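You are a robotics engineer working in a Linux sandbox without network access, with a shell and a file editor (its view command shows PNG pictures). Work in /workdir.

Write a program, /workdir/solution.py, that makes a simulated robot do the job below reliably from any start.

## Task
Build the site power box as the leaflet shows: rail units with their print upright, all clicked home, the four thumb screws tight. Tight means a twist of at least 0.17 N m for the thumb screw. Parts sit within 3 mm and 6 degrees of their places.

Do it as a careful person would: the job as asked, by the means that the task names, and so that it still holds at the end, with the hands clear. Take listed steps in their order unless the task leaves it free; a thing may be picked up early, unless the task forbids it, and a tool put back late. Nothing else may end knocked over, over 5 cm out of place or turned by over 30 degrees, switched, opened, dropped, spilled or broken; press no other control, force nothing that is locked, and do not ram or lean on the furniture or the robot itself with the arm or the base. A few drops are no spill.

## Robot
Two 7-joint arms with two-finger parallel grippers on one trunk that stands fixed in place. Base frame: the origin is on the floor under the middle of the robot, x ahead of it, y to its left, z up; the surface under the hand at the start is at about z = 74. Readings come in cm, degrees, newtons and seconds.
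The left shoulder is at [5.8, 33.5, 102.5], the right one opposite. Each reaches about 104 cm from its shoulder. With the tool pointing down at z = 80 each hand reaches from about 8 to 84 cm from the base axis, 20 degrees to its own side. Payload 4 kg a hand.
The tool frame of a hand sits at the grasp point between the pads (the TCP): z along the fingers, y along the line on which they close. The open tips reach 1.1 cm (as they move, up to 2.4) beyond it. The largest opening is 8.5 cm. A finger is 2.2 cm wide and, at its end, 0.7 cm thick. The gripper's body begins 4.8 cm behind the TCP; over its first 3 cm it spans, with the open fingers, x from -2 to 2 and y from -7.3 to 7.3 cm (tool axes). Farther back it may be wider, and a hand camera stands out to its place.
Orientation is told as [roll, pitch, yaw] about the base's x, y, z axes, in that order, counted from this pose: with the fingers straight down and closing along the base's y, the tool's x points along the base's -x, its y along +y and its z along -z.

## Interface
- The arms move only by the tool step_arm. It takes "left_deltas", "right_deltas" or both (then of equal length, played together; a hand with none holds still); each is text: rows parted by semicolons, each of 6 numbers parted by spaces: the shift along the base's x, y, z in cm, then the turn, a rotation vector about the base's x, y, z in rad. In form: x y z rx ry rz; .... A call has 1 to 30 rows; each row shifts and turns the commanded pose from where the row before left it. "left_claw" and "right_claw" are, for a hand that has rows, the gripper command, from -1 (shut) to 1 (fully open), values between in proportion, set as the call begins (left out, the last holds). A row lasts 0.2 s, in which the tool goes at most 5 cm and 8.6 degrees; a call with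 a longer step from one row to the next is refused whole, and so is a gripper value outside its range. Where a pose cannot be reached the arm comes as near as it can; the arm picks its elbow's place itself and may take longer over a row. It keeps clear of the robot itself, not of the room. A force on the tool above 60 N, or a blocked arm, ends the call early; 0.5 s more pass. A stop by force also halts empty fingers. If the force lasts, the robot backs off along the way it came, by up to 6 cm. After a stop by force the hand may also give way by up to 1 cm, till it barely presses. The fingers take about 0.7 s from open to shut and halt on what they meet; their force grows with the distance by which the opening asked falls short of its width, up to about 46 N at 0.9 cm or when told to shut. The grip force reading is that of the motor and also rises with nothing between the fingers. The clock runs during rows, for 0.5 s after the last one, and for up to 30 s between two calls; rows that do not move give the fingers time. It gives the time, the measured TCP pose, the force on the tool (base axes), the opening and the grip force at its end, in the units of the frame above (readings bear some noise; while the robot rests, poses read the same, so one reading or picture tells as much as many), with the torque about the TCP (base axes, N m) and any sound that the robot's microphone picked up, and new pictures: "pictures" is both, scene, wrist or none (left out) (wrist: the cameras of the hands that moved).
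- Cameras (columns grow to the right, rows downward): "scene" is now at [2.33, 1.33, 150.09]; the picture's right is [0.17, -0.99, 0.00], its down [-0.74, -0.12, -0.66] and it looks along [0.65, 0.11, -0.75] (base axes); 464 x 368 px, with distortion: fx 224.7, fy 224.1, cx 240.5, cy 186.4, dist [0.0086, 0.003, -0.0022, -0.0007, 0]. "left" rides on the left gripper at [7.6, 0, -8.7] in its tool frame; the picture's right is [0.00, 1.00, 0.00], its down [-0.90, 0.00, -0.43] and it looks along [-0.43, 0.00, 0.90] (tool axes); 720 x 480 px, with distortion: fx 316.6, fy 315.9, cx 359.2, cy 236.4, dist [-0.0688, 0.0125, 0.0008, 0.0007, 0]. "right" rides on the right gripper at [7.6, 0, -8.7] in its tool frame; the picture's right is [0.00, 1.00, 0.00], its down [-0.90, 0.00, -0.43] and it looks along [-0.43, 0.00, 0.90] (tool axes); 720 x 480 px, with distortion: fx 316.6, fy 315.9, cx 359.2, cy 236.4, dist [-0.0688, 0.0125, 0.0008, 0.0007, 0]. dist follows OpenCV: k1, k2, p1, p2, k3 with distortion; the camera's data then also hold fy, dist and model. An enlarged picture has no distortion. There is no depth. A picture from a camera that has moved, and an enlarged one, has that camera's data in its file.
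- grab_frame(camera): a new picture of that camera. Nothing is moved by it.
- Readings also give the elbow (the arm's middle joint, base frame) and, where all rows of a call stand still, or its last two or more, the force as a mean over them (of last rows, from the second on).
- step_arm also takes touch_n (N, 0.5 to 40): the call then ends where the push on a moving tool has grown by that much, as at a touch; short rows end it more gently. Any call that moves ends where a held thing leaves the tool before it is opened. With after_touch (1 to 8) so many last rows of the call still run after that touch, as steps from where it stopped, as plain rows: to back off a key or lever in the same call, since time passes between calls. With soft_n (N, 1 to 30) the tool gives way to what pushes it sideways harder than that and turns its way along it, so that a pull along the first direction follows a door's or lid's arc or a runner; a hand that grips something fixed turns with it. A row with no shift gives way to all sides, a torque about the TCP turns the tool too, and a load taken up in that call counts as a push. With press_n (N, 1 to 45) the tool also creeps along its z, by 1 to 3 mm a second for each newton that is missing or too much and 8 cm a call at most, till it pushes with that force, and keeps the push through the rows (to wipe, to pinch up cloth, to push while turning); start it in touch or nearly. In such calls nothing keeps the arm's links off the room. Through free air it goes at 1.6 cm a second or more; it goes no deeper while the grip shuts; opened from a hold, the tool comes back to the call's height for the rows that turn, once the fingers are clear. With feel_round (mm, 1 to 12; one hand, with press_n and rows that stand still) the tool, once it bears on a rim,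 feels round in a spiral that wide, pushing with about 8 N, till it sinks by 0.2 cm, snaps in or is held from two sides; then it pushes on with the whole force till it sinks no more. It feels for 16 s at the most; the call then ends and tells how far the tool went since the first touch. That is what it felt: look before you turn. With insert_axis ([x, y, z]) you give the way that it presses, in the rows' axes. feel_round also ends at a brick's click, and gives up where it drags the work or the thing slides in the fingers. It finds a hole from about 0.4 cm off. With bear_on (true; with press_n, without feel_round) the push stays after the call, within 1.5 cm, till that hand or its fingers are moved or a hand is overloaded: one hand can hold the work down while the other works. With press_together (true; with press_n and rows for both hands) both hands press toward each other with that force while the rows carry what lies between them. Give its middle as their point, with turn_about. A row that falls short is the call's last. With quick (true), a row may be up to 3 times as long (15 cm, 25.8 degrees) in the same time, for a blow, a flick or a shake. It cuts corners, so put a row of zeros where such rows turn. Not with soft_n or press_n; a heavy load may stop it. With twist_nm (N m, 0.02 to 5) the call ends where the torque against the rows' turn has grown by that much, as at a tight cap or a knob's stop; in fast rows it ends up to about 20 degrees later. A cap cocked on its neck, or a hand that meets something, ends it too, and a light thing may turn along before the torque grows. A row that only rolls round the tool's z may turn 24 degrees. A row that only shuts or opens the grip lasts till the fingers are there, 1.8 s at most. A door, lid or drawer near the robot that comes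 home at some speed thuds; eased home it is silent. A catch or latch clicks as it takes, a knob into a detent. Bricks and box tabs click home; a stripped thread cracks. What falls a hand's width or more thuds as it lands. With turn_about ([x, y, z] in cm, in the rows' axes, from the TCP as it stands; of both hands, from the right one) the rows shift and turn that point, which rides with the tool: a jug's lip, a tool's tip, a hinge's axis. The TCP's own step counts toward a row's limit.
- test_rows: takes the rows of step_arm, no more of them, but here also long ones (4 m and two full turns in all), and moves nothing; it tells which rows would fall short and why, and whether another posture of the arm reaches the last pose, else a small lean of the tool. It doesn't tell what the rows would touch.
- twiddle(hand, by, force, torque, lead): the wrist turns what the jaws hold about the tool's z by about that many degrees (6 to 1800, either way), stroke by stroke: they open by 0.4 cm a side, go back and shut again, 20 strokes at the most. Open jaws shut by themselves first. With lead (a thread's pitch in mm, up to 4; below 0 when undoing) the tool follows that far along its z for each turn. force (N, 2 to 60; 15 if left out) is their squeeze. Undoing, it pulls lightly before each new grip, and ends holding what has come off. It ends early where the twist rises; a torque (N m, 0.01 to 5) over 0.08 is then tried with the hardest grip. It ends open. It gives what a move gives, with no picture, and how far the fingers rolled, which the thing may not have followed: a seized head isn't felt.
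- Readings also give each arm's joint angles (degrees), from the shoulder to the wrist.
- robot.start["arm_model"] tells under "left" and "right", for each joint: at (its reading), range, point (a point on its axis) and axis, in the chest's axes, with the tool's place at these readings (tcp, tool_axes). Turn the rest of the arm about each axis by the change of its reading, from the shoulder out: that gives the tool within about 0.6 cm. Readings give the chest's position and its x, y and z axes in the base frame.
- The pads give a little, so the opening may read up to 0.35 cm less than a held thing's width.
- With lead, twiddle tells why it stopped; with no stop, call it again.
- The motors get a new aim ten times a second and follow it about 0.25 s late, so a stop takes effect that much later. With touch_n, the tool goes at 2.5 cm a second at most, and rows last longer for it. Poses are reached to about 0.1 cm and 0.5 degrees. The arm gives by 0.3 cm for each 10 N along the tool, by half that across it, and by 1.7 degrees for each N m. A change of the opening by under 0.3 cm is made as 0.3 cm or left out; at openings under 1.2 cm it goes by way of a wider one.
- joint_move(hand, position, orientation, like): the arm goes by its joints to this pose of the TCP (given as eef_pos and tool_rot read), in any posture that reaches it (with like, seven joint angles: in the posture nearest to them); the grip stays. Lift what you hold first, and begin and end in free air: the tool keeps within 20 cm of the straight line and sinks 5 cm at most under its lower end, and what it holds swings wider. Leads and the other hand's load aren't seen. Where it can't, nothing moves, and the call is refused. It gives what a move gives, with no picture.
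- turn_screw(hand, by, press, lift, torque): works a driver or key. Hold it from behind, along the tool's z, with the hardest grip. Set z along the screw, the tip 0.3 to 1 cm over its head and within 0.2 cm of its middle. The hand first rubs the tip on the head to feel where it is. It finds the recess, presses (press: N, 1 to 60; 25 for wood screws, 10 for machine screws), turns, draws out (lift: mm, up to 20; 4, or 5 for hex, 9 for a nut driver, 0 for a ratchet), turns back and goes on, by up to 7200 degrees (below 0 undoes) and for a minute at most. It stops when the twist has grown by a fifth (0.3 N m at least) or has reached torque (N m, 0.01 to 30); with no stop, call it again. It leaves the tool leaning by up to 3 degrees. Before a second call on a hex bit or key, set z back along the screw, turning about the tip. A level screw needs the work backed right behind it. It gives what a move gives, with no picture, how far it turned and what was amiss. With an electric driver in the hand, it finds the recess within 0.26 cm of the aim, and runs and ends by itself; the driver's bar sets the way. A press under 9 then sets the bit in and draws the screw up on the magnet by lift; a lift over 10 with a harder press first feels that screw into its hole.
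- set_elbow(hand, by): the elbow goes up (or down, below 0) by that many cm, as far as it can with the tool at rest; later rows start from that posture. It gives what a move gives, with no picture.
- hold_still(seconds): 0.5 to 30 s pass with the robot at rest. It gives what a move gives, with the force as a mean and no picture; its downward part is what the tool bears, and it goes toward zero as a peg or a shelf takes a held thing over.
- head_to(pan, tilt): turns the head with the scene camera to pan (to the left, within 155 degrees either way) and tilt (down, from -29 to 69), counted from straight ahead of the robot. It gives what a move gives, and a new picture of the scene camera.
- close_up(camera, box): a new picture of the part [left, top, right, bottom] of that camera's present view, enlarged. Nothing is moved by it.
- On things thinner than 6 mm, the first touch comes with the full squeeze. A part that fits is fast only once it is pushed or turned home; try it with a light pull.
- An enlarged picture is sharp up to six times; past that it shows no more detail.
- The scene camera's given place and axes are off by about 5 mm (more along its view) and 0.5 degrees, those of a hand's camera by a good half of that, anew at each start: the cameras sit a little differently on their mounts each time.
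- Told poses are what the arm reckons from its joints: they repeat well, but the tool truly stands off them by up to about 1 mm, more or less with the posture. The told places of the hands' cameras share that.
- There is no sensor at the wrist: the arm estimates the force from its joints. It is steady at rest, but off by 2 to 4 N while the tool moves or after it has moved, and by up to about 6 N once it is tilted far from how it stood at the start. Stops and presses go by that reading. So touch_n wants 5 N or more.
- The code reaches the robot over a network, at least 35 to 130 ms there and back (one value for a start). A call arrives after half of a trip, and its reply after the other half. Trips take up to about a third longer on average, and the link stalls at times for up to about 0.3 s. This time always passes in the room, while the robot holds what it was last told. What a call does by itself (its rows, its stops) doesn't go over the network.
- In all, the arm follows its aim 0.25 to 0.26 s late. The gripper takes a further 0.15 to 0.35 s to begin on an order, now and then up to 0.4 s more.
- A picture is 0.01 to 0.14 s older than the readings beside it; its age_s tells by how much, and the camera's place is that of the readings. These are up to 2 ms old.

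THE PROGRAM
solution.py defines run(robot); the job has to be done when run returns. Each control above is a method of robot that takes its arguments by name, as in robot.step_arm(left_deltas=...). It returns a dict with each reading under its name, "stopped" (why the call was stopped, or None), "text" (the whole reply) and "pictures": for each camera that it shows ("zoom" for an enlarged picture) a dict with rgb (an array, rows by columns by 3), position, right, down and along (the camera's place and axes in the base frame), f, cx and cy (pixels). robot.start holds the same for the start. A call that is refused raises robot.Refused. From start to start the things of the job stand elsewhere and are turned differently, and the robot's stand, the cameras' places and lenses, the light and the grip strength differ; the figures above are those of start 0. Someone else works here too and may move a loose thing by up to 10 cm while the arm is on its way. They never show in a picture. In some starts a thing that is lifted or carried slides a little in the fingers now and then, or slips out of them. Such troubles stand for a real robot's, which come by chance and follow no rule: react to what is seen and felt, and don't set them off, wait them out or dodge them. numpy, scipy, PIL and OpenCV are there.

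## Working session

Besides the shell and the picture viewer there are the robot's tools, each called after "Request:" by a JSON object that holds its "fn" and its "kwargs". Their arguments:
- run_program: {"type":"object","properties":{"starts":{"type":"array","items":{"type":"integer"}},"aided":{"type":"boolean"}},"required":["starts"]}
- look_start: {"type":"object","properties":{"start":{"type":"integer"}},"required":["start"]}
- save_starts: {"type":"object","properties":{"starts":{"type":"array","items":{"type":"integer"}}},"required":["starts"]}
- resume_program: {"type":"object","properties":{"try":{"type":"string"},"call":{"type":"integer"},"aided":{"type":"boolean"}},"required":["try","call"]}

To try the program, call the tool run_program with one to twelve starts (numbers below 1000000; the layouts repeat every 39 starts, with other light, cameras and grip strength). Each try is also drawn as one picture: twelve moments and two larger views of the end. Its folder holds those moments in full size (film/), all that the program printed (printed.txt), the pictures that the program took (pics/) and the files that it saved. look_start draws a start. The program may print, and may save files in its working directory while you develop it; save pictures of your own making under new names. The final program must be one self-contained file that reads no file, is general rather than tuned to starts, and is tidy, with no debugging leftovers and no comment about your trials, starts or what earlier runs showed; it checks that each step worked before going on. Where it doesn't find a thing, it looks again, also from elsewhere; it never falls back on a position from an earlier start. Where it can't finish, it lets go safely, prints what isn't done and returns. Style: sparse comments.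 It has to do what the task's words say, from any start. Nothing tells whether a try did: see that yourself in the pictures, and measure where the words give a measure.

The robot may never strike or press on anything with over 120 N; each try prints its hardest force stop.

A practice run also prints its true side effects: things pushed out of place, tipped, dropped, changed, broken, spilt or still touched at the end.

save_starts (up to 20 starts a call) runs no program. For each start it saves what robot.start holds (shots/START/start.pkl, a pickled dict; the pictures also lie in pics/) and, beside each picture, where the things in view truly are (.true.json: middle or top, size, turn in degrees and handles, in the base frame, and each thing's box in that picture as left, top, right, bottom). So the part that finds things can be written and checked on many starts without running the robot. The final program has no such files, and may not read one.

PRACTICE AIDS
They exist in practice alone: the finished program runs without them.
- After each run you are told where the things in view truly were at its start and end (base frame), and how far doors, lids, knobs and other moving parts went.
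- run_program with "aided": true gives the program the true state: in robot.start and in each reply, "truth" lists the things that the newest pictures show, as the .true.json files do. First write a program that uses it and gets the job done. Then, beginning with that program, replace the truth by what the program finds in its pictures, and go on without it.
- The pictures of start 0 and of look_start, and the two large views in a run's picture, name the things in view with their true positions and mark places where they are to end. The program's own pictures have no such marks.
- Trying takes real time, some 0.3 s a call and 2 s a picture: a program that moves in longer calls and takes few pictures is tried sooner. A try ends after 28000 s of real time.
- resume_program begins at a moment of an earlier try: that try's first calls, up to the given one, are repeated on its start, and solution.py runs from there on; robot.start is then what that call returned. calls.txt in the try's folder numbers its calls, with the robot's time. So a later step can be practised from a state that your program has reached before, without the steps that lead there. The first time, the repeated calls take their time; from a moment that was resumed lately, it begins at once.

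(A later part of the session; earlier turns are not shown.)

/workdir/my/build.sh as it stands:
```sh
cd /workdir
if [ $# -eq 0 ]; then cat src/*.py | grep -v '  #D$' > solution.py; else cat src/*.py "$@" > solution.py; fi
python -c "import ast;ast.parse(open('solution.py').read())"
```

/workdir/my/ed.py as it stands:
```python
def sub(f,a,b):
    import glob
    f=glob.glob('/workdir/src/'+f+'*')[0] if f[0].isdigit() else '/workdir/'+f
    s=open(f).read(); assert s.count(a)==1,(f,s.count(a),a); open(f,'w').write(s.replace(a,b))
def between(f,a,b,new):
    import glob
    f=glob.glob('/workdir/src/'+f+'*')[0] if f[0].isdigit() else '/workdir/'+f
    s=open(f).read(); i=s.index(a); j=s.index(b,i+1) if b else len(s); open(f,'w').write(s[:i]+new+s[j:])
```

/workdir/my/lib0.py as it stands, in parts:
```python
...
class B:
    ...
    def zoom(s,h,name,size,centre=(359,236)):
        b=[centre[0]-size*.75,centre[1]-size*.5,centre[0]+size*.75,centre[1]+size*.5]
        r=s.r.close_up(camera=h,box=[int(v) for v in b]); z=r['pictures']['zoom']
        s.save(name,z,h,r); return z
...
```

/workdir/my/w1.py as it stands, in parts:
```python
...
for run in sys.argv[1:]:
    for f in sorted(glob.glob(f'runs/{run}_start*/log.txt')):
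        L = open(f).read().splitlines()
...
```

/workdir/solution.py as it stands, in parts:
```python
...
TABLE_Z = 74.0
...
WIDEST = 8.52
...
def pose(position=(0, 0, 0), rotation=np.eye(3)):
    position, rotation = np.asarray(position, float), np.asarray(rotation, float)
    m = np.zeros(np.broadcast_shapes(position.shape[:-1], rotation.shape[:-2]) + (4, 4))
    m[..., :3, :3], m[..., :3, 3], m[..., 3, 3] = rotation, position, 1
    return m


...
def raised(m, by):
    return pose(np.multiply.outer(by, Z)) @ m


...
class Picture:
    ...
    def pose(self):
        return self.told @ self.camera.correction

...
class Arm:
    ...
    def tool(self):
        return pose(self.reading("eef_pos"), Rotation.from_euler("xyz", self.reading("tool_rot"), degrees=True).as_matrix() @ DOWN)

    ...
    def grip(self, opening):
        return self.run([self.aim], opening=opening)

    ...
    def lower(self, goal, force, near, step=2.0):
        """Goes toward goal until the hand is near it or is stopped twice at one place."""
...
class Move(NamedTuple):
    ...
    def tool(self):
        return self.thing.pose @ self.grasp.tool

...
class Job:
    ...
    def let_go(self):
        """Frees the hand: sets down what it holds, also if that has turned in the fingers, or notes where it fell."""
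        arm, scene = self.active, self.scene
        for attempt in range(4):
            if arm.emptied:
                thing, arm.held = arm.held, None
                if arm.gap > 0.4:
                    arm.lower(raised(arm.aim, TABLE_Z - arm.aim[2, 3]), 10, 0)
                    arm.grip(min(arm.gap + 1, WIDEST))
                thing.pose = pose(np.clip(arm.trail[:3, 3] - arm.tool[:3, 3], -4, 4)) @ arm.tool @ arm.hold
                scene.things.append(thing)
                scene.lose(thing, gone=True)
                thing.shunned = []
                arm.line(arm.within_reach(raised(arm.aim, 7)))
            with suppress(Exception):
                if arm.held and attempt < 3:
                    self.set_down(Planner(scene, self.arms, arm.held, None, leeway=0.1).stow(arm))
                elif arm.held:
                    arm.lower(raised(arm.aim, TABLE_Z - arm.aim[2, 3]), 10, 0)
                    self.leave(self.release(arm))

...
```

```bash
cd /workdir && cat > /tmp/e.py <<'E'
from ed import *
sub('60','''                if arm.gap > 0.4:
                    arm.lower(raised(arm.aim, TABLE_Z - arm.aim[2, 3]), 10, 0)
                    arm.grip(min(arm.gap + 1, WIDEST))
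                thing.pose = pose(np.clip(arm.trail[:3, 3] - arm.tool[:3, 3], -4, 4)) @ arm.tool @ arm.hold
''','''                thing.pose = pose(np.clip(arm.trail[:3, 3] - arm.tool[:3, 3], -4, 4)) @ arm.tool @ arm.hold
                arm.grip(0.0)
                if arm.gap > 0.4:
                    arm.lower(raised(arm.aim, TABLE_Z - arm.aim[2, 3]), 10, 0)
                    arm.grip(min(arm.gap + 1, WIDEST))
''')
E
PYTHONPATH=/workdir/my python /tmp/e.py; bash my/build.sh && python /tmp/chk.py; awk 'length>150' solution.py | wc -l; python -c "import solution"; diff my/solution_clean_052.py solution.py | grep '^>' | cut -c3-; cp solution.py my/solution_clean_058.py; rm -rf my/src_058; cp -r src my/src_058
```

```text
unused ['_']
undefined []
149
0
class Senses(dict):
    """The latest readings, and the clicks heard beyond those of the fitted parts; a part that pops loose counts against them."""
    clicks = 0

    def note(self, reply):
        self.update(reply)
        self.clicks += sum(line.count("snap") - line.count("pop") for line in reply["text"].splitlines() if "heard" in line)


    def __init__(self, robot, name, senses):
        self.robot, self.name, self.senses = robot, name, senses
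        return np.array(self.senses[f"{self.name}_{key}"], float)
        self.senses.note(reply)
    def press(self):
        self.line(raised(self.aim, -5), 1.0, touch_n=40)

    def press_harder(self):
        deep = raised(self.aim, -1.5)
        self.run(glide(self.aim, deep, 0.3) + [deep, self.aim])

        """From where the thing is checked before it is taken; a screw shows best from above."""
        best = tool = self.tool
def best_poke(scene, arms, top):
    """An arm and the pose in which its shut fingertips rest on a fitted part, as near to the middle of its top as a lever there allows."""
    yaw, lean, aside = grid(range(0, 360, 90), [0, 15, -15, 30, -30], [0, 0.35, 0.7, 1.1]).T
    tips = top @ pose(np.outer(aside, Y), turn("z", yaw) @ turn("y", lean) @ DOWN) @ pose(np.outer(0.8 * np.sign(lean), X))
    tools, awkward = backed(tips, fingertip(0)), np.abs(lean) / 8 + 8 * aside ** 2
    costs = np.array([arm.kinematics.strain(raised(tools[:, None], [0, 4])).max(1) + awkward + 3 * (arm is not arms[0]) for arm in arms])
    costs[:, ~has_room(raised(tools, 0.4), 0.0, 0.0, scene.relief())] = np.inf
    arm, k = np.unravel_index(costs.argmin(), costs.shape)
    if not np.isfinite(costs[arm, k]):
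        raise Failed("a fitted part is out of reach")
    return arms[arm], tools[k]


        self.senses = Senses(robot.start)
        self.arms = [Arm(robot, name, self.senses) for name in HANDS]
    @property
    def active_first(self):
        return sorted(self.arms, key=lambda arm: arm is not self.active)

        for arm in self.active_first:
    def locate_window(self, window):
        """Finds the window's ends in a picture from straight above, since they show neither from close by nor in the hand."""
        scene, arm, close = self.scene, self.active, window.pose
        if picture := self.overlook(window.centre, 40, [arm], leans=[10]) or self.overlook(window.centre, 40):
            trials = [window.copy(close @ pose(shift * X)) for shift in spaced(-1.5, 1.5, 0.5)]
            window.put(max(trials, key=lambda trial: scene.refit(trial, [picture], scene.parts(window))).pose)
            scene.confirm(picture, window.centre)
        self.use(arm)
        if window.pose is None or scene.case.pose is None or abs((shift := (inv(close) @ window.pose)[:3, 3])[1]) > 0.8:
            raise Failed("the window or the case has moved")
        window.pose = close @ pose(shift * X)

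        arm.held, arm.hold, arm.grasp = thing, inv(grasp.tool), grasp
        self.senses.clicks = min(self.senses.clicks, 0)
        allowed, depth, step, stretch = 0.7 if kind in RAIL_UNITS + OUTLETS else 0.32, 1.5, 2.0, 0.2 if kind is WINDOW else 1
        def clicked():
            if kind is WINDOW and self.senses.clicks < 0:
                raise Failed("a part under the window has come loose")
            return self.senses.clicks > 0

        if kind not in (SCREW, COVER) and not clicked():
            arm.press()
        if kind not in CLICKING or clicked():
        arm.press_harder()
        if clicked() or arm.line(raised(rest, 1), 0.25, touch_n=7)["stopped"]:
        unfelt = X * (kind is WINDOW) + Y * (kind in RAIL_UNITS)
        for radius, slides, offset in ((0.15, SLIDES[:1], 0), (0.3, SLIDES, 0.18), (0.2, SLIDES, -0.18)):
            # Along one axis a miss hardly shows in the height, so the place is varied along it.
            trial = move._replace(place=move.place @ pose(offset * unfelt))
        self.senses.clicks -= kind in CLICKING
    def press_fitted(self):
        """Presses on the fitted parts, the outer ones first, until what has come loose has clicked home again."""
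        scene = self.scene
        self.rescan(scene.case.centre)
        self.find(CASE)
        for kind, seat in sorted(scene.case.seated, key=lambda fitted: -abs(fitted[1][0, 3])):
            if self.senses.clicks < 0 and kind in CLICKING:
                arm, tool = best_poke(scene, self.active_first, raised(scene.case.pose @ seat, 7.8 if kind in OUTLETS else 6))
                self.use(arm)
                arm.travel(tool, scene.relief(), opening=0.0)
                if arm.lower(raised(tool, 0.4), 10, 0.3):
                    arm.press()
                    if self.senses.clicks < 0:
                        arm.press_harder()
                arm.line(raised(tool, 2.5))
        self.senses.clicks = 0

        arm, stroke = best_stroke(scene, self.active_first, screw, seat)
                thing.pose = pose(np.clip(arm.trail[:3, 3] - arm.tool[:3, 3], -4, 4)) @ arm.tool @ arm.hold
                arm.grip(0.0)
        if self.senses.clicks < 0 and not any(t.astray for t in self.scene.known):
            self.press_fitted()
            return False
        if kind is WINDOW and move.anchor is not None:
            self.locate_window(move.thing)
        left = [f"{kind.name} not {'tight' if kind is SCREW else 'fitted'}" for kind, _ in STEPS[len(self.scene.case.seated):]]
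        return left + ["a fitted part has come loose"] * (self.senses.clicks < 0)
```

```bash
cd /workdir && grep -oh "heard: .*" runs/0[345]*/log.txt | grep -v "'" | sed 's/heard: //' | tr ',' '\n' | sed 's/^ *//; s/ *$//' | sort | uniq -c; cat > /tmp/e.py <<'E'
from ed import *
sub('60','["a fitted part has come loose"]','["a fitted part may have come loose"]')
E
PYTHONPATH=/workdir/my python /tmp/e.py; bash my/build.sh && python /tmp/chk.py; cp solution.py my/solution_clean_058.py; rm -rf my/src_058; cp -r src my/src_058
```

```text
     30 pop
    857 snap
      6 thud
unused ['_']
undefined []
149
```

Request:
{"fn": "run_program", "kwargs": {"starts": [496,497,498,499,500,501,502,503,504,505,506,507]}}

```text
start 496: the program ran to its end; ended at 1811 s after 868 calls; force stops 0; side effects: none; picture: runs/058_start496/film.png
truly, at the start (base frame, cm): power box case middle [49.7, 17.0, 76.7], turned -90.0 degrees; copper busbar middle [31.1, 11.9, 75.4], turned -81.0 degrees; cable gland middle [30.4, 30.3, 75.7], turned 101.0 degrees; power box cover middle [65.8, 54.7, 76.2], turned 166.0 degrees; main switch middle [65.4, 0.5, 75.8], turned -42.0 degrees; earth leakage trip middle [31.7, -3.7, 75.8], turned -81.0 degrees; surge arrester middle [64.8, -12.8, 74.9], turned -80.0 degrees; supply lamp middle [64.5, -24.3, 74.9], turned 129.0 degrees; circuit breaker middle [48.6, -1.8, 77.4], turned -64.0 degrees; circuit breaker middle [43.4, -12.0, 74.9], turned 90.0 degrees; circuit breaker middle [77.7, -12.3, 74.9], turned 171.0 degrees; neutral block middle [52.3, -22.3, 74.9], turned -161.0 degrees; earth block middle [38.4, -24.2, 74.9], turned 3.0 degrees; yellow site outlet middle [51.9, -35.3, 76.6], turned 67.0 degrees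; blue site outlet middle [29.7, -33.4, 76.6], turned 178.0 degrees; blue site outlet middle [30.2, -21.9, 76.6], turned 109.0 degrees
truly, at the end (base frame, cm): power box case middle [49.6, 17.1, 76.7], turned -90.0 degrees; copper busbar middle [48.8, 17.1, 76.0], turned 90.0 degrees; cable gland middle [49.7, 31.4, 77.7], turned 89.0 degrees; power box cover middle [49.5, 17.1, 81.0], turned -91.0 degrees; main switch middle [53.8, 26.8, 78.0], turned -90.0 degrees; earth leakage trip middle [53.8, 22.8, 78.0], turned -90.0 degrees; surge arrester middle [53.8, 19.7, 77.6], turned -90.0 degrees; supply lamp middle [53.8, 17.5, 77.6], turned -90.0 degrees; circuit breaker middle [53.7, 15.3, 78.0], turned -91.0 degrees; circuit breaker middle [53.7, 10.9, 78.0], turned -90.0 degrees; circuit breaker middle [53.7, 13.1, 78.0], turned -90.0 degrees; neutral block middle [53.7, 8.7, 77.6], turned -90.0 degrees; earth block middle [53.7, 6.5, 77.6], turned -90.0 degrees; yellow site outlet middle [44.2, 24.7, 78.5], turned -90.0 degrees; blue site outlet middle [44.2, 17.1, 78.5], turned -90.0 degrees; blue site outlet middle [44.1, 9.5, 78.5], turned -90.0 degrees
Mishap while fitting the cable gland: the fingers did not close on the cable gland.
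Mishap while fitting the circuit breaker: the right arm was interrupted: stopped in row 2 (right hand): the held thing left the tool; the commanded pose is now the measured one.
Mishap while fitting the earth block: the right arm was interrupted: stopped in row 4 (right hand): the held thing left the tool; the commanded pose is now the measured one.
Mishap while fitting the blue outlet: the right arm was interrupted: stopped in row 10 (right hand): the held thing left the tool; the commanded pose is now the measured one.
Mishap while fitting the thumb screw: the right arm finds no way.
The power box is built.

start 497: the program ran to its end; ended at 2018 s after 985 calls; force stops 0; side effects: none; picture: runs/058_start497/film.png
truly, at the start (base frame, cm): power box case middle [50.0, 5.0, 76.7], turned -90.0 degrees; copper busbar middle [27.6, 7.1, 75.4], turned -93.0 degrees; cable gland middle [33.5, 17.5, 75.7], turned -125.0 degrees; power box cover middle [53.9, 38.9, 76.2], turned 89.0 degrees; main switch middle [64.0, -14.9, 75.8], turned 36.0 degrees; earth leakage trip middle [39.0, -31.9, 75.8], turned -74.0 degrees; surge arrester middle [56.5, -28.7, 74.9], turned 173.0 degrees; supply lamp middle [41.8, -46.6, 74.9], turned 177.0 degrees; circuit breaker middle [53.0, -13.3, 74.9], turned 88.0 degrees; circuit breaker middle [43.7, -19.5, 74.9], turned 157.0 degrees; circuit breaker middle [50.6, -43.1, 74.9], turned 4.0 degrees; neutral block middle [72.3, -27.4, 74.9], turned -35.0 degrees; earth block middle [61.3, -42.8, 74.9], turned -36.0 degrees; yellow site outlet middle [35.8, -9.3, 76.6], turned 87.0 degrees; blue site outlet middle [34.2, -21.0, 76.6], turned 157.0 degrees; blue site outlet middle [32.8, -39.9, 76.6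], turned 11.0 degrees
truly, at the end (base frame, cm): power box case middle [50.1, 5.0, 76.7], turned -90.0 degrees; copper busbar middle [49.4, 5.0, 76.0], turned 90.0 degrees; cable gland middle [50.1, 19.3, 77.7], turned -90.0 degrees; power box cover middle [50.1, 5.0, 81.0], turned -90.0 degrees; main switch middle [54.3, 14.7, 78.0], turned -90.0 degrees; earth leakage trip middle [54.3, 10.7, 78.0], turned -90.0 degrees; surge arrester middle [54.3, 7.6, 77.6], turned -90.0 degrees; supply lamp middle [54.3, 5.4, 77.6], turned -90.0 degrees; circuit breaker middle [54.3, 1.0, 78.0], turned -90.0 degrees; circuit breaker middle [54.3, -1.2, 78.0], turned -90.0 degrees; circuit breaker middle [54.3, 3.2, 78.0], turned -90.0 degrees; neutral block middle [54.3, -3.4, 77.6], turned -90.0 degrees; earth block middle [54.3, -5.6, 77.6], turned -90.0 degrees; yellow site outlet middle [44.7, 12.6, 78.5], turned -90.0 degrees; blue site outlet middle [44.7, 5.0, 78.5], turned -90.0 degrees; blue site outlet middle [44.7, -2.6, 78.5], turned -90.0 degrees
Mishap while fitting the circuit breaker: the right arm was interrupted: stopped in row 25 (right hand): the held thing left the tool; the commanded pose is now the measured one.
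Mishap while fitting the circuit breaker: the circuit breaker has slid in the fingers.
Mishap while fitting the yellow outlet: the right arm was interrupted: stopped in row 16 (right hand): the held thing left the tool; the commanded pose is now the measured one.
Mishap while fitting the yellow outlet: the fingers met something at the yellow outlet.
Mishap while fitting the yellow outlet: the left arm was interrupted: stopped in row 11 (left hand): the held thing left the tool; the commanded pose is now the measured one.
Mishap while fitting the thumb screw: the left arm was interrupted: its load slipped.
The power box is built.

start 498: the program ran to its end; ended at 1672 s after 848 calls; force stops 1, the hardest at 60 N; side effects: none; picture: runs/058_start498/film.png
truly, at the start (base frame, cm): power box case middle [63.4, -2.6, 76.7], turned -90.0 degrees; copper busbar middle [44.6, -10.3, 75.4], turned -95.0 degrees; cable gland middle [43.6, 2.8, 75.7], turned -65.0 degrees; power box cover middle [77.7, 34.1, 76.2], turned -14.0 degrees; main switch middle [79.9, -35.8, 75.8], turned -96.0 degrees; earth leakage trip middle [79.0, -15.7, 75.8], turned 162.0 degrees; surge arrester middle [86.5, -40.6, 74.9], turned 25.0 degrees; supply lamp middle [71.2, -26.6, 74.9], turned -43.0 degrees; circuit breaker middle [60.3, -27.5, 74.9], turned 166.0 degrees; circuit breaker middle [74.3, -56.3, 74.9], turned 39.0 degrees; circuit breaker middle [41.2, -47.2, 74.9], turned 148.0 degrees; neutral block middle [59.5, -41.0, 74.9], turned 104.0 degrees; earth block middle [50.5, -52.9, 74.9], turned -161.0 degrees; yellow site outlet middle [49.2, -28.9, 76.6], turned 87.0 degrees; blue site outlet middle [59.4, -55.7, 76.6], turned -78.0 degrees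; blue site outlet middle [74.3, -47.6, 76.6], turned -63.0 degrees
truly, at the end (base frame, cm): power box case middle [63.5, -2.6, 76.7], turned -90.0 degrees; copper busbar middle [62.9, -2.7, 76.0], turned 90.0 degrees; cable gland middle [63.7, 11.6, 77.7], turned 90.0 degrees; power box cover middle [63.6, -2.7, 81.0], turned -90.0 degrees; main switch middle [67.8, 7.1, 78.0], turned -91.0 degrees; earth leakage trip middle [67.8, 3.1, 78.0], turned -90.0 degrees; surge arrester middle [67.8, 0.0, 77.6], turned -90.0 degrees; supply lamp middle [67.7, -2.2, 77.6], turned -90.0 degrees; circuit breaker middle [67.7, -6.6, 78.0], turned -91.0 degrees; circuit breaker middle [67.7, -8.8, 78.0], turned -90.0 degrees; circuit breaker middle [67.7, -4.4, 78.0], turned -90.0 degrees; neutral block middle [67.7, -11.0, 77.6], turned -90.0 degrees; earth block middle [67.7, -13.2, 77.6], turned -90.0 degrees; yellow site outlet middle [58.2, 5.0, 78.5], turned -90.0 degrees; blue site outlet middle [58.1, -10.2, 78.5], turned -91.0 degrees; blue site outlet middle [58.1, -2.6, 78.5], turned -90.0 degrees
The power box is built.

start 499: the program ran to its end; ended at 1969 s after 928 calls; force stops 0; side effects: none; picture: runs/058_start499/film.png
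truly, at the start (base frame, cm): power box case middle [65.0, 10.0, 76.7], turned -90.0 degrees; copper busbar middle [43.5, 15.2, 75.4], turned 78.0 degrees; cable gland middle [42.7, 44.2, 75.7], turned 6.0 degrees; power box cover middle [69.3, 46.6, 76.2], turned 67.0 degrees; main switch middle [80.3, 4.7, 75.8], turned -163.0 degrees; earth leakage trip middle [80.8, -29.6, 75.8], turned -161.0 degrees; surge arrester middle [70.5, -41.9, 74.9], turned -144.0 degrees; supply lamp middle [58.4, -29.8, 74.9], turned 81.0 degrees; circuit breaker middle [79.4, 17.5, 74.9], turned 150.0 degrees; circuit breaker middle [59.4, -38.4, 74.9], turned -8.0 degrees; circuit breaker middle [48.5, -28.1, 74.9], turned -7.0 degrees; neutral block middle [69.3, -27.9, 74.9], turned 20.0 degrees; earth block middle [64.0, -14.7, 74.9], turned -1.0 degrees; yellow site outlet middle [49.4, -8.2, 76.6], turned 157.0 degrees; blue site outlet middle [44.5, -18.2, 76.6], turned 8.0 degrees; blue site outlet middle [76.9, -17.3, 76.6], turned -112.0 degrees
truly, at the end (base frame, cm): power box case middle [65.2, 10.0, 76.7], turned -90.0 degrees; copper busbar middle [64.5, 10.0, 76.0], turned -90.0 degrees; cable gland middle [65.3, 24.3, 77.7], turned -90.0 degrees; power box cover middle [65.2, 9.9, 81.0], turned -90.0 degrees; main switch middle [69.4, 19.7, 78.0], turned -90.0 degrees; earth leakage trip middle [69.4, 15.7, 78.0], turned -90.0 degrees; surge arrester middle [69.4, 12.6, 77.6], turned -90.0 degrees; supply lamp middle [69.4, 10.4, 77.6], turned -90.0 degrees; circuit breaker middle [69.3, 3.8, 78.0], turned -90.0 degrees; circuit breaker middle [69.3, 6.0, 78.0], turned -90.0 degrees; circuit breaker middle [69.3, 8.2, 78.0], turned -90.0 degrees; neutral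 block middle [69.3, 1.6, 77.6], turned -90.0 degrees; earth block middle [69.3, -0.6, 77.6], turned -90.0 degrees; yellow site outlet middle [59.8, 17.6, 78.5], turned -90.0 degrees; blue site outlet middle [59.7, 2.4, 78.5], turned -90.0 degrees; blue site outlet middle [59.8, 10.0, 78.5], turned -90.0 degrees
Mishap while fitting the circuit breaker: the left arm was interrupted: stopped in row 4 (left hand): the held thing left the tool; the commanded pose is now the measured one.
Mishap while fitting the neutral block: the right arm was interrupted: stopped in row 12 (right hand): the held thing left the tool; the commanded pose is now the measured one.
Mishap while fitting the neutral block: the right arm was interrupted: stopped in row 25 (right hand): the held thing left the tool; the commanded pose is now the measured one.
The power box is built.

start 500: the program ran to its end; ended at 2120 s after 996 calls; force stops 0; side effects: none; picture: runs/058_start500/film.png
truly, at the start (base frame, cm): power box case middle [61.0, 16.5, 76.7], turned -81.0 degrees; copper busbar middle [38.1, 24.2, 75.4], turned -108.0 degrees; cable gland middle [33.4, 36.5, 75.7], turned -63.0 degrees; power box cover middle [60.3, 55.0, 76.2], turned 80.0 degrees; main switch middle [59.6, -35.4, 75.8], turned 179.0 degrees; earth leakage trip middle [60.8, -8.9, 75.8], turned -2.0 degrees; surge arrester middle [68.3, -23.7, 77.0], turned -15.0 degrees; supply lamp middle [30.0, -21.6, 74.9], turned -173.0 degrees; circuit breaker middle [48.9, -4.0, 77.4], turned -115.0 degrees; circuit breaker middle [70.8, -8.5, 74.9], turned 15.0 degrees; circuit breaker middle [53.4, -36.1, 74.9], turned 11.0 degrees; neutral block middle [51.9, -24.8, 74.9], turned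 43.0 degrees; earth block middle [33.1, -32.9, 74.9], turned 5.0 degrees; yellow site outlet middle [30.9, 1.5, 76.6], turned -121.0 degrees; blue site outlet middle [42.9, -18.9, 76.6], turned 103.0 degrees; blue site outlet middle [44.1, -35.6, 76.6], turned 7.0 degrees
truly, at the end (base frame, cm): power box case middle [60.7, 16.1, 76.7], turned -79.0 degrees; copper busbar middle [60.1, 16.0, 76.0], turned 101.0 degrees; cable gland middle [57.9, 30.2, 77.7], turned -79.0 degrees; power box cover middle [60.8, 16.1, 81.0], turned -79.0 degrees; main switch middle [63.0, 26.5, 78.0], turned -79.0 degrees; earth leakage trip middle [63.8, 22.5, 78.0], turned -79.0 degrees; surge arrester middle [64.4, 19.5, 77.6], turned -79.0 degrees; supply lamp middle [64.8, 17.3, 77.6], turned -79.0 degrees; circuit breaker middle [66.0, 10.8, 78.0], turned -79.0 degrees; circuit breaker middle [65.2, 15.2, 78.0], turned -79.0 degrees; circuit breaker middle [65.6, 13.0, 78.0], turned -79.0 degrees; neutral block middle [66.5, 8.7, 77.6], turned -79.0 degrees; earth block middle [66.9, 6.5, 77.6], turned -79.0 degrees; yellow site outlet middle [54.0, 22.6, 78.5], turned -79.0 degrees; blue site outlet middle [56.9, 7.6, 78.5], turned -79.0 degrees; blue site outlet middle [55.4, 15.1, 78.5], turned -79.0 degrees
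Mishap while fitting the circuit breaker: the left arm was interrupted: stopped in row 5 (left hand): the held thing left the tool; the commanded pose is now the measured one.
Mishap while fitting the circuit breaker: the left arm was interrupted: stopped in row 2 (left hand): the held thing left the tool; the commanded pose is now the measured one.
Mishap while fitting the circuit breaker: the left arm was interrupted: stopped in row 2 (left hand): the held thing left the tool; the commanded pose is now the measured one.
Mishap while fitting the circuit breaker: the right arm was interrupted: stopped in row 5 (right hand): the held thing left the tool; the commanded pose is now the measured one.
Mishap while fitting the thumb screw: the left arm was interrupted: stopped in row 5 (left hand): the held thing left the tool; the commanded pose is now the measured one.
Mishap while fitting the thumb screw: the fingers did not close on the thumb screw.
Mishap while fitting the thumb screw: the left arm was interrupted: stopped in row 2 (left hand): the held thing left the tool; the commanded pose is now the measured one.
The power box is built.

start 501: the program ran to its end; ended at 2205 s after 1048 calls; force stops 0; side effects: none; picture: runs/058_start501/film.png
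truly, at the start (base frame, cm): power box case middle [60.0, 10.0, 76.7], turned -90.0 degrees; copper busbar middle [51.5, 29.1, 75.4], turned 178.0 degrees; cable gland middle [39.3, 28.9, 75.7], turned -16.0 degrees; power box cover middle [73.9, 48.8, 76.2], turned -24.0 degrees; main switch middle [74.8, -5.9, 75.8], turned 1.0 degrees; earth leakage trip middle [48.1, -37.0, 75.8], turned -63.0 degrees; surge arrester middle [83.3, -18.4, 74.9], turned 63.0 degrees; supply lamp middle [72.9, -26.6, 74.9], turned 141.0 degrees; circuit breaker middle [62.4, -9.2, 74.9], turned 69.0 degrees; circuit breaker middle [39.0, 10.9, 74.9], turned 64.0 degrees; circuit breaker middle [56.8, -19.8, 74.9], turned 180.0 degrees; neutral block middle [62.4, -41.7, 74.9], turned 115.0 degrees; earth block middle [46.3, -15.6, 74.9], turned -115.0 degrees; yellow site outlet middle [37.6, -10.1, 76.6], turned -96.0 degrees; blue site outlet middle [64.6, -17.8, 76.6], turned 104.0 degrees; blue site outlet middle [46.5, -24.9, 76.6], turned -55.0 degrees
truly, at the end (base frame, cm): power box case middle [60.1, 10.1, 76.7], turned -90.0 degrees; copper busbar middle [59.4, 10.1, 76.0], turned 90.0 degrees; cable gland middle [60.1, 24.4, 77.7], turned -90.0 degrees; power box cover middle [60.1, 10.1, 81.0], turned -90.0 degrees; main switch middle [64.3, 19.8, 78.0], turned -90.0 degrees; earth leakage trip middle [64.3, 15.8, 78.0], turned -90.0 degrees; surge arrester middle [64.3, 12.7, 77.6], turned -90.0 degrees; supply lamp middle [64.3, 10.5, 77.6], turned -90.0 degrees; circuit breaker middle [64.3, 3.9, 78.0], turned -90.0 degrees; circuit breaker middle [64.3, 8.3, 78.0], turned -90.0 degrees; circuit breaker middle [64.3, 6.1, 78.0], turned -90.0 degrees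; neutral block middle [64.3, 1.7, 77.6], turned -90.0 degrees; earth block middle [64.3, -0.5, 77.6], turned -90.0 degrees; yellow site outlet middle [54.7, 17.7, 78.5], turned -90.0 degrees; blue site outlet middle [54.7, 10.1, 78.5], turned -90.0 degrees; blue site outlet middle [54.7, 2.5, 78.5], turned -90.0 degrees
Mishap while fitting the earth leakage trip: the left arm was interrupted: stopped in row 7 (left hand): the held thing left the tool; the commanded pose is now the measured one.
Mishap while fitting the surge arrester: the right arm was interrupted: stopped in row 4 (right hand): the held thing left the tool; the commanded pose is now the measured one.
Mishap while fitting the blue outlet: the left arm was interrupted: stopped in row 6 (left hand): the held thing left the tool; the commanded pose is now the measured one.
Mishap while fitting the blue outlet: the blue outlet could not be set down.
Mishap while fitting the window: the left arm was interrupted: stopped in row 5 (left hand): the held thing left the tool; the commanded pose is now the measured one.
The power box is built.

start 502: the program ran to its end; ended at 1735 s after 902 calls; force stops 0; side effects: none; picture: runs/058_start502/film.png
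truly, at the start (base frame, cm): power box case middle [55.0, 0.0, 76.7], turned -90.0 degrees; copper busbar middle [34.7, 1.3, 75.4], turned -93.0 degrees; cable gland middle [41.8, 9.2, 75.7], turned -4.0 degrees; power box cover middle [58.7, 37.6, 76.2], turned -87.0 degrees; main switch middle [69.7, 1.6, 75.8], turned -19.0 degrees; earth leakage trip middle [40.3, -50.9, 75.8], turned 8.0 degrees; surge arrester middle [44.0, -28.5, 74.9], turned 2.0 degrees; supply lamp middle [59.0, -32.2, 74.9], turned -14.0 degrees; circuit breaker middle [69.7, -15.3, 74.9], turned 6.0 degrees; circuit breaker middle [70.3, -38.3, 74.9], turned 152.0 degrees; circuit breaker middle [32.1, -35.4, 74.9], turned 154.0 degrees; neutral block middle [48.1, -38.5, 74.9], turned 52.0 degrees; earth block middle [60.2, -50.0, 74.9], turned -110.0 degrees; yellow site outlet middle [43.4, -19.9, 76.6], turned -16.0 degrees; blue site outlet middle [31.4, -16.3, 76.6], turned 180.0 degrees; blue site outlet middle [58.0, -42.2, 76.6], turned -161.0 degrees
truly, at the end (base frame, cm): power box case middle [55.3, 0.0, 76.7], turned -90.0 degrees; copper busbar middle [54.5, -0.1, 76.0], turned -90.0 degrees; cable gland middle [55.3, 14.2, 77.7], turned -90.0 degrees; power box cover middle [55.3, -0.1, 81.0], turned -90.0 degrees; main switch middle [59.5, 9.6, 78.0], turned -90.0 degrees; earth leakage trip middle [59.5, 5.6, 78.0], turned -90.0 degrees; surge arrester middle [59.5, 2.5, 77.6], turned -90.0 degrees; supply lamp middle [59.5, 0.3, 77.6], turned -90.0 degrees; circuit breaker middle [59.4, -1.9, 78.0], turned -90.0 degrees; circuit breaker middle [59.4, -4.1, 78.0], turned -90.0 degrees; circuit breaker middle [59.4, -6.3, 78.0], turned -90.0 degrees; neutral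 block middle [59.4, -8.5, 77.6], turned -90.0 degrees; earth block middle [59.4, -10.7, 77.6], turned -90.0 degrees; yellow site outlet middle [49.9, 7.6, 78.5], turned -90.0 degrees; blue site outlet middle [49.9, 0.0, 78.5], turned -90.0 degrees; blue site outlet middle [49.8, -7.6, 78.5], turned -90.0 degrees
Mishap while fitting the busbar: the busbar does not go into its place.
The power box is built.

start 503: the program ran to its end; ended at 1753 s after 861 calls; force stops 0; side effects: none; picture: runs/058_start503/film.png
truly, at the start (base frame, cm): power box case middle [65.0, 0.0, 76.7], turned -90.0 degrees; copper busbar middle [45.7, -1.8, 75.4], turned -90.0 degrees; cable gland middle [49.8, 16.4, 75.7], turned 158.0 degrees; power box cover middle [68.7, 38.3, 76.2], turned -95.0 degrees; main switch middle [79.0, -15.6, 75.8], turned -176.0 degrees; earth leakage trip middle [77.7, -26.2, 75.8], turned 119.0 degrees; surge arrester middle [76.7, -52.1, 74.9], turned 39.0 degrees; supply lamp middle [72.1, -37.2, 74.9], turned -42.0 degrees; circuit breaker middle [53.5, -48.5, 74.9], turned 30.0 degrees; circuit breaker middle [60.9, -29.4, 74.9], turned -155.0 degrees; circuit breaker middle [63.4, -20.4, 74.9], turned -77.0 degrees; neutral block middle [43.8, -46.0, 74.9], turned 89.0 degrees; earth block middle [88.5, -38.9, 74.9], turned -166.0 degrees; yellow site outlet middle [60.8, -50.8, 76.6], turned 108.0 degrees; blue site outlet middle [45.6, -34.3, 76.6], turned 70.0 degrees; blue site outlet middle [57.1, -37.7, 76.6], turned 58.0 degrees
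truly, at the end (base frame, cm): power box case middle [65.0, 0.1, 76.7], turned -90.0 degrees; copper busbar middle [64.3, 0.1, 76.0], turned 90.0 degrees; cable gland middle [65.1, 14.4, 77.7], turned -90.0 degrees; power box cover middle [65.1, 0.1, 81.0], turned -90.0 degrees; main switch middle [69.3, 9.8, 78.0], turned -90.0 degrees; earth leakage trip middle [69.3, 5.8, 78.0], turned -90.0 degrees; surge arrester middle [69.3, 2.7, 77.6], turned -90.0 degrees; supply lamp middle [69.2, 0.5, 77.6], turned -90.0 degrees; circuit breaker middle [69.2, -6.1, 78.0], turned -90.0 degrees; circuit breaker middle [69.2, -3.9, 78.0], turned -90.0 degrees; circuit breaker middle [69.2, -1.7, 78.0], turned -90.0 degrees; neutral block middle [69.2, -8.3, 77.6], turned -90.0 degrees; earth block middle [69.2, -10.5, 77.6], turned -90.0 degrees; yellow site outlet middle [59.7, 7.7, 78.5], turned -90.0 degrees; blue site outlet middle [59.6, -7.5, 78.5], turned -90.0 degrees; blue site outlet middle [59.6, 0.1, 78.5], turned -90.0 degrees
The power box is built.

start 504: the program ran to its end; ended at 1602 s after 810 calls; force stops 0; side effects: none; picture: runs/058_start504/film.png
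truly, at the start (base frame, cm): power box case middle [61.3, 5.0, 76.7], turned -90.0 degrees; copper busbar middle [39.1, 2.5, 75.4], turned -95.0 degrees; cable gland middle [38.5, 18.1, 75.7], turned 94.0 degrees; power box cover middle [69.3, 43.2, 76.2], turned -111.0 degrees; main switch middle [73.9, -17.2, 75.8], turned 69.0 degrees; earth leakage trip middle [61.3, -23.5, 75.8], turned -24.0 degrees; surge arrester middle [63.1, -51.8, 74.9], turned 33.0 degrees; supply lamp middle [49.6, -51.0, 74.9], turned 160.0 degrees; circuit breaker middle [38.8, -14.6, 74.9], turned 4.0 degrees; circuit breaker middle [36.6, -33.2, 74.9], turned -125.0 degrees; circuit breaker middle [51.2, -22.0, 74.9], turned -176.0 degrees; neutral block middle [74.2, -29.3, 74.9], turned 75.0 degrees; earth block middle [88.6, -33.2, 74.9], turned -22.0 degrees; yellow site outlet middle [49.1, -32.6, 76.6], turned -98.0 degrees; blue site outlet middle [62.8, -38.3, 76.6], turned -127.0 degrees; blue site outlet middle [48.9, -41.4, 76.6], turned -170.0 degrees
truly, at the end (base frame, cm): power box case middle [61.4, 5.0, 76.7], turned -90.0 degrees; copper busbar middle [60.7, 5.1, 76.0], turned 90.0 degrees; cable gland middle [61.4, 19.4, 77.7], turned -90.0 degrees; power box cover middle [61.4, 5.1, 81.0], turned -90.0 degrees; main switch middle [65.6, 14.8, 78.0], turned -90.0 degrees; earth leakage trip middle [65.6, 10.8, 78.0], turned -90.0 degrees; surge arrester middle [65.6, 7.7, 77.6], turned -90.0 degrees; supply lamp middle [65.6, 5.5, 77.6], turned -90.0 degrees; circuit breaker middle [65.6, 3.3, 78.0], turned -90.0 degrees; circuit breaker middle [65.6, 1.1, 78.0], turned -90.0 degrees; circuit breaker middle [65.6, -1.1, 78.0], turned -90.0 degrees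; neutral block middle [65.6, -3.3, 77.6], turned -90.0 degrees; earth block middle [65.6, -5.5, 77.6], turned -90.0 degrees; yellow site outlet middle [56.0, 12.6, 78.5], turned -90.0 degrees; blue site outlet middle [56.0, 5.0, 78.5], turned -90.0 degrees; blue site outlet middle [56.0, -2.6, 78.5], turned -90.0 degrees
Mishap while fitting the cover: the fingers did not close on the cover.
The power box is built.

start 505: the program ran to its end; ended at 1927 s after 880 calls; force stops 0; side effects: none; picture: runs/058_start505/film.png
truly, at the start (base frame, cm): power box case middle [68.5, 8.5, 76.7], turned -92.0 degrees; copper busbar middle [46.5, 16.1, 75.4], turned -93.0 degrees; cable gland middle [49.5, 36.9, 75.7], turned -108.0 degrees; power box cover middle [81.2, 48.3, 76.2], turned 160.0 degrees; main switch middle [75.3, -26.3, 75.8], turned -177.0 degrees; earth leakage trip middle [88.8, -21.1, 75.8], turned -85.0 degrees; surge arrester middle [66.3, -28.5, 74.9], turned -57.0 degrees; supply lamp middle [68.5, -16.5, 74.9], turned -90.0 degrees; circuit breaker middle [67.1, -10.7, 77.4], turned -85.0 degrees; circuit breaker middle [58.9, -20.5, 74.9], turned -176.0 degrees; circuit breaker middle [56.8, -42.7, 74.9], turned -95.0 degrees; neutral block middle [86.7, -30.1, 74.9], turned 92.0 degrees; earth block middle [68.1, -37.5, 74.9], turned 99.0 degrees; yellow site outlet middle [50.6, -11.4, 77.9], turned -73.0 degrees; blue site outlet middle [50.3, -20.7, 76.6], turned -3.0 degrees; blue site outlet middle [49.2, -29.1, 76.6], turned 87.0 degrees
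truly, at the end (base frame, cm): power box case middle [68.6, 8.5, 76.7], turned -92.0 degrees; copper busbar middle [67.9, 8.6, 76.0], turned 88.0 degrees; cable gland middle [69.2, 22.8, 77.7], turned -92.0 degrees; power box cover middle [68.6, 8.5, 81.0], turned -93.0 degrees; main switch middle [73.2, 18.0, 78.0], turned -92.0 degrees; earth leakage trip middle [73.0, 14.0, 78.0], turned -93.0 degrees; surge arrester middle [72.9, 10.9, 77.6], turned -93.0 degrees; supply lamp middle [72.8, 8.7, 77.6], turned -93.0 degrees; circuit breaker middle [72.7, 6.5, 78.0], turned -93.0 degrees; circuit breaker middle [72.5, 2.1, 78.0], turned -92.0 degrees; circuit breaker middle [72.6, 4.3, 78.0], turned -92.0 degrees; neutral block middle [72.4, -0.1, 77.6], turned -93.0 degrees; earth block middle [72.3, -2.2, 77.6], turned -93.0 degrees; yellow site outlet middle [63.5, 16.3, 78.5], turned -92.0 degrees; blue site outlet middle [62.8, 1.2, 78.5], turned -93.0 degrees; blue site outlet middle [63.2, 8.8, 78.5], turned -92.0 degrees
Mishap while fitting the main switch: the fingers did not close on the main switch.
Mishap while fitting the circuit breaker: the left arm was interrupted: stopped in row 2 (left hand): the held thing left the tool; the commanded pose is now the measured one.
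Mishap while fitting the neutral block: the right arm was interrupted: stopped in row 1 (right hand): the held thing left the tool; the commanded pose is now the measured one.
The power box is built.

start 506: the program ran to its end; ended at 2138 s after 1043 calls; force stops 0; side effects: none; picture: runs/058_start506/film.png
truly, at the start (base frame, cm): power box case middle [70.0, -5.0, 76.7], turned -90.0 degrees; copper busbar middle [46.7, -4.5, 75.4], turned 94.0 degrees; cable gland middle [48.6, 33.3, 75.7], turned 5.0 degrees; power box cover middle [77.3, 29.3, 76.2], turned -95.0 degrees; main switch middle [76.5, -53.1, 75.8], turned -26.0 degrees; earth leakage trip middle [66.1, -60.1, 75.8], turned 8.0 degrees; surge arrester middle [93.5, -35.2, 74.9], turned 23.0 degrees; supply lamp middle [57.5, -28.2, 74.9], turned 171.0 degrees; circuit breaker middle [77.2, -35.4, 74.9], turned -152.0 degrees; circuit breaker middle [68.9, -25.5, 74.9], turned 149.0 degrees; circuit breaker middle [65.9, -40.7, 74.9], turned -90.0 degrees; neutral block middle [55.2, -58.0, 74.9], turned -160.0 degrees; earth block middle [45.6, -53.3, 74.9], turned 178.0 degrees; yellow site outlet middle [49.1, -21.0, 76.6], turned 95.0 degrees; blue site outlet middle [48.9, -32.0, 76.6], turned 83.0 degrees; blue site outlet middle [52.0, -43.6, 76.6], turned 23.0 degrees
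truly, at the end (base frame, cm): power box case middle [70.1, -4.9, 76.7], turned -90.0 degrees; copper busbar middle [69.4, -4.8, 76.0], turned -90.0 degrees; cable gland middle [70.1, 9.5, 77.7], turned 90.0 degrees; power box cover middle [70.1, -4.9, 81.0], turned -90.0 degrees; main switch middle [74.3, 4.8, 78.0], turned -90.0 degrees; earth leakage trip middle [74.3, 0.8, 78.0], turned -90.0 degrees; surge arrester middle [74.3, -2.3, 77.6], turned -90.0 degrees; supply lamp middle [74.3, -4.5, 77.6], turned -90.0 degrees; circuit breaker middle [74.3, -11.1, 78.0], turned -90.0 degrees; circuit breaker middle [74.3, -6.7, 78.0], turned -90.0 degrees; circuit breaker middle [74.3, -8.9, 78.0], turned -90.0 degrees; neutral block middle [74.3, -13.3, 77.6], turned -90.0 degrees; earth block middle [74.2, -15.5, 77.6], turned -90.0 degrees; yellow site outlet middle [64.7, 2.7, 78.5], turned -90.0 degrees; blue site outlet middle [64.7, -4.9, 78.5], turned -90.0 degrees; blue site outlet middle [64.7, -12.5, 78.5], turned -90.0 degrees
Mishap while fitting the surge arrester: the right arm was interrupted: stopped in row 5 (right hand): the held thing left the tool; the commanded pose is now the measured one.
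Mishap while fitting the circuit breaker: the right arm was interrupted: stopped in row 5 (right hand): the held thing left the tool; the commanded pose is now the measured one.
Mishap while fitting the circuit breaker: the right arm was interrupted: stopped in row 2 (right hand): the held thing left the tool; the commanded pose is now the measured one.
Mishap while fitting the circuit breaker: the right arm was interrupted: stopped in row 6 (right hand): the held thing left the tool; the commanded pose is now the measured one.
Mishap while fitting the earth block: the right arm was interrupted: stopped in row 17 (right hand): the held thing left the tool; the commanded pose is now the measured one.
Mishap while fitting the window: a part under the window has come loose.
The power box is built.

start 507: the program ran to its end; ended at 1889 s after 910 calls; force stops 0; side effects: none; picture: runs/058_start507/film.png
truly, at the start (base frame, cm): power box case middle [70.0, 15.0, 76.7], turned -90.0 degrees; copper busbar middle [52.7, 13.7, 75.4], turned 83.0 degrees; cable gland middle [52.0, 28.7, 75.7], turned 169.0 degrees; power box cover middle [86.4, 46.8, 76.2], turned -172.0 degrees; main switch middle [74.4, -8.1, 75.8], turned -46.0 degrees; earth leakage trip middle [83.4, 14.9, 75.8], turned 1.0 degrees; surge arrester middle [58.8, -15.2, 74.9], turned -180.0 degrees; supply lamp middle [87.0, -31.3, 74.9], turned -43.0 degrees; circuit breaker middle [66.1, -14.2, 74.9], turned 6.0 degrees; circuit breaker middle [48.6, -26.8, 74.9], turned -5.0 degrees; circuit breaker middle [88.4, -20.2, 74.9], turned -143.0 degrees; neutral block middle [62.3, -23.8, 77.0], turned -72.0 degrees; earth block middle [73.4, -28.8, 74.9], turned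 176.0 degrees; yellow site outlet middle [59.1, -4.9, 77.9], turned -75.0 degrees; blue site outlet middle [50.2, -11.9, 76.6], turned 9.0 degrees; blue site outlet middle [56.6, -35.8, 76.6], turned 2.0 degrees
truly, at the end (base frame, cm): power box case middle [70.2, 15.0, 76.7], turned -90.0 degrees; copper busbar middle [69.5, 15.1, 76.0], turned -90.0 degrees; cable gland middle [70.2, 29.3, 77.7], turned 90.0 degrees; power box cover middle [70.2, 15.0, 81.0], turned -90.0 degrees; main switch middle [74.4, 24.7, 78.0], turned -90.0 degrees; earth leakage trip middle [74.4, 20.7, 78.0], turned -90.0 degrees; surge arrester middle [74.4, 17.6, 77.6], turned -90.0 degrees; supply lamp middle [74.4, 15.4, 77.6], turned -90.0 degrees; circuit breaker middle [74.4, 13.2, 78.0], turned -90.0 degrees; circuit breaker middle [74.4, 8.8, 78.0], turned -90.0 degrees; circuit breaker middle [74.4, 11.0, 78.0], turned -90.0 degrees; neutral block middle [74.4, 6.6, 77.6], turned -90.0 degrees; earth block middle [74.4, 4.4, 77.6], turned -90.0 degrees; yellow site outlet middle [64.8, 22.6, 78.5], turned -90.0 degrees; blue site outlet middle [64.8, 15.0, 78.5], turned -90.0 degrees; blue site outlet middle [64.8, 7.4, 78.5], turned -90.0 degrees
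The power box is built.
```

```bash
cd /workdir; ls runs/058_start506/film; ls runs/058_start506/pics | tail -8; python -c "
from PIL import Image; import glob
for f in sorted(glob.glob('runs/058_start506/film/*'))[-4:]: print(f, Image.open(f).size if f.endswith('png') or f.endswith('jpg') else '')
print(Image.open('runs/058_start506/film.png').size)"; tail -50 runs/058_start506/calls.txt | tr '\n' ';'
```

```text
00_0s.png
01_49s.png
02_127s.png
03_208s.png
04_331s.png
05_530s.png
06_734s.png
07_953s.png
08_1179s.png
09_1454s.png
10_1795s.png
11_2138s.png
921_zoom.json
921_zoom.png
927_zoom.json
927_zoom.png
933_zoom.json
933_zoom.png
945_zoom.json
945_zoom.png
runs/058_start506/film/08_1179s.png (640, 400)
runs/058_start506/film/09_1454s.png (640, 400)
runs/058_start506/film/10_1795s.png (640, 400)
runs/058_start506/film/11_2138s.png (640, 400)
(1280, 1000)
994 2043.2 s step_arm;995 2044.2 s step_arm;996 2045.5 s step_arm;997 2046.3 s step_arm;998 2051.0 s step_arm;999 2051.1 s close_up;1000 2053.1 s step_arm;1001 2053.1 s close_up;1002 2055.7 s step_arm;1003 2058.3 s step_arm;1004 2060.0 s step_arm;1005 2061.0 s step_arm;1006 2066.9 s step_arm;1007 2067.0 s close_up;1008 2068.7 s step_arm;1009 2071.8 s step_arm;1010 2073.1 s step_arm;1011 2075.5 s step_arm;1012 2077.9 s step_arm;1013 2081.0 s step_arm;1014 2081.1 s close_up;1015 2082.1 s step_arm;1016 2083.2 s step_arm;1017 2084.3 s step_arm;1018 2085.3 s step_arm;1019 2089.2 s step_arm;1020 2089.2 s close_up;1021 2093.7 s step_arm;1022 2096.9 s step_arm;1023 2098.5 s step_arm;1024 2100.8 s step_arm;1025 2101.7 s step_arm;1026 2105.2 s step_arm;1027 2108.7 s step_arm;1028 2108.8 s close_up;1029 2111.6 s step_arm;1030 2111.6 s close_up;1031 2114.7 s step_arm;1032 2116.5 s step_arm;1033 2118.2 s step_arm;1034 2119.2 s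 step_arm;1035 2122.0 s step_arm;1036 2122.1 s close_up;1037 2124.8 s step_arm;1038 2127.8 s step_arm;1039 2130.2 s step_arm;1040 2131.4 s step_arm;1041 2132.3 s step_arm;1042 2136.8 s step_arm;1043 2137.9 s step_arm;
```

View /workdir/runs/058_start506/film.png

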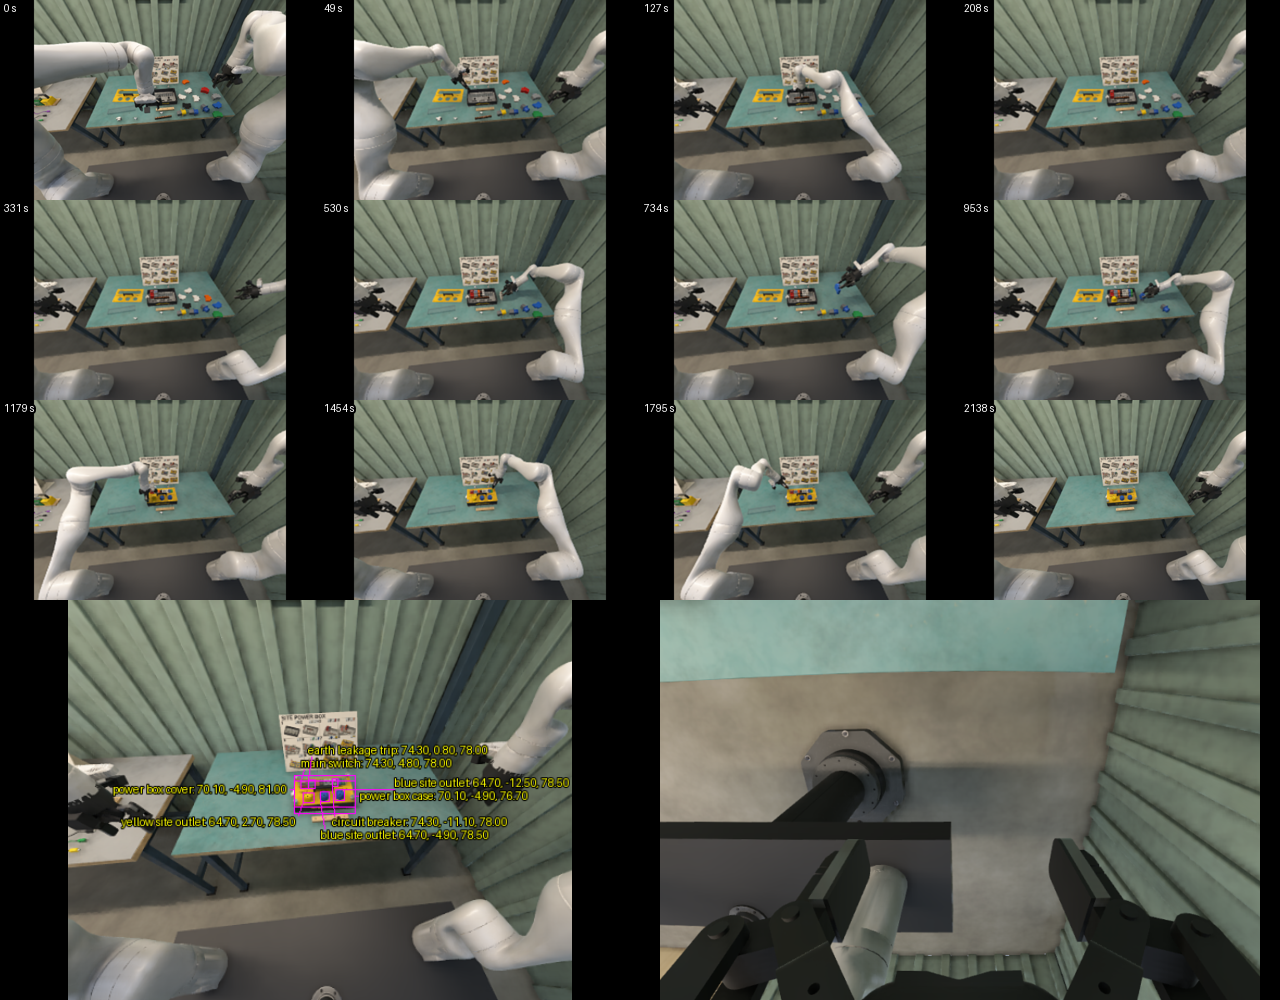

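```bash
cd /workdir && cat > /tmp/m.py <<'E'
import sys,glob,cv2,numpy as np,re
run=sys.argv[1]
tiles=[];w=[]
for d in sorted(glob.glob(f'runs/{run}_start*')):
    f=sorted(glob.glob(d+'/film/*'))[-1]; im=cv2.imread(f)
    hsv=cv2.cvtColor(im,cv2.COLOR_BGR2HSV)
    y=((hsv[...,0]>14)&(hsv[...,0]<32)&(hsv[...,1]>150)&(hsv[...,2]>90)).astype(np.float32)
    b=((hsv[...,0]>100)&(hsv[...,0]<125)&(hsv[...,1]>110)).astype(np.float32)
    s=cv2.GaussianBlur(y,(0,0),10)*cv2.GaussianBlur(b,(0,0),10); r,c=np.unravel_index(s.argmax(),s.shape)
    t=cv2.resize(cv2.getRectSubPix(im,(88,56),(float(c),float(r-3))),None,fx=4.5,fy=4.5,interpolation=cv2.INTER_CUBIC)
    cv2.putText(t,d[-3:],(4,18),0,.6,(255,255,255),2); tiles.append(t)
    z=sorted(glob.glob(d+'/pics/*zoom.png'),key=lambda p:int(re.findall(r'(\d+)_zoom',p)[0]))[-1]
    t=cv2.resize(cv2.imread(z),(480,320),interpolation=cv2.INTER_AREA); cv2.putText(t,d[-3:]+' '+z.split('/')[-1],(4,18),0,.6,(255,255,255),2); w.append(t)
for n,ts in (('/tmp/end.png',tiles),('/tmp/wr.png',w)):
    ts=ts+[ts[0]*0]*(-len(ts)%4)
    cv2.imwrite(n,np.vstack([np.hstack(ts[i:i+4]) for i in range(0,len(ts),4)]))
E
python /tmp/m.py 058
```

```text
(no output)
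```

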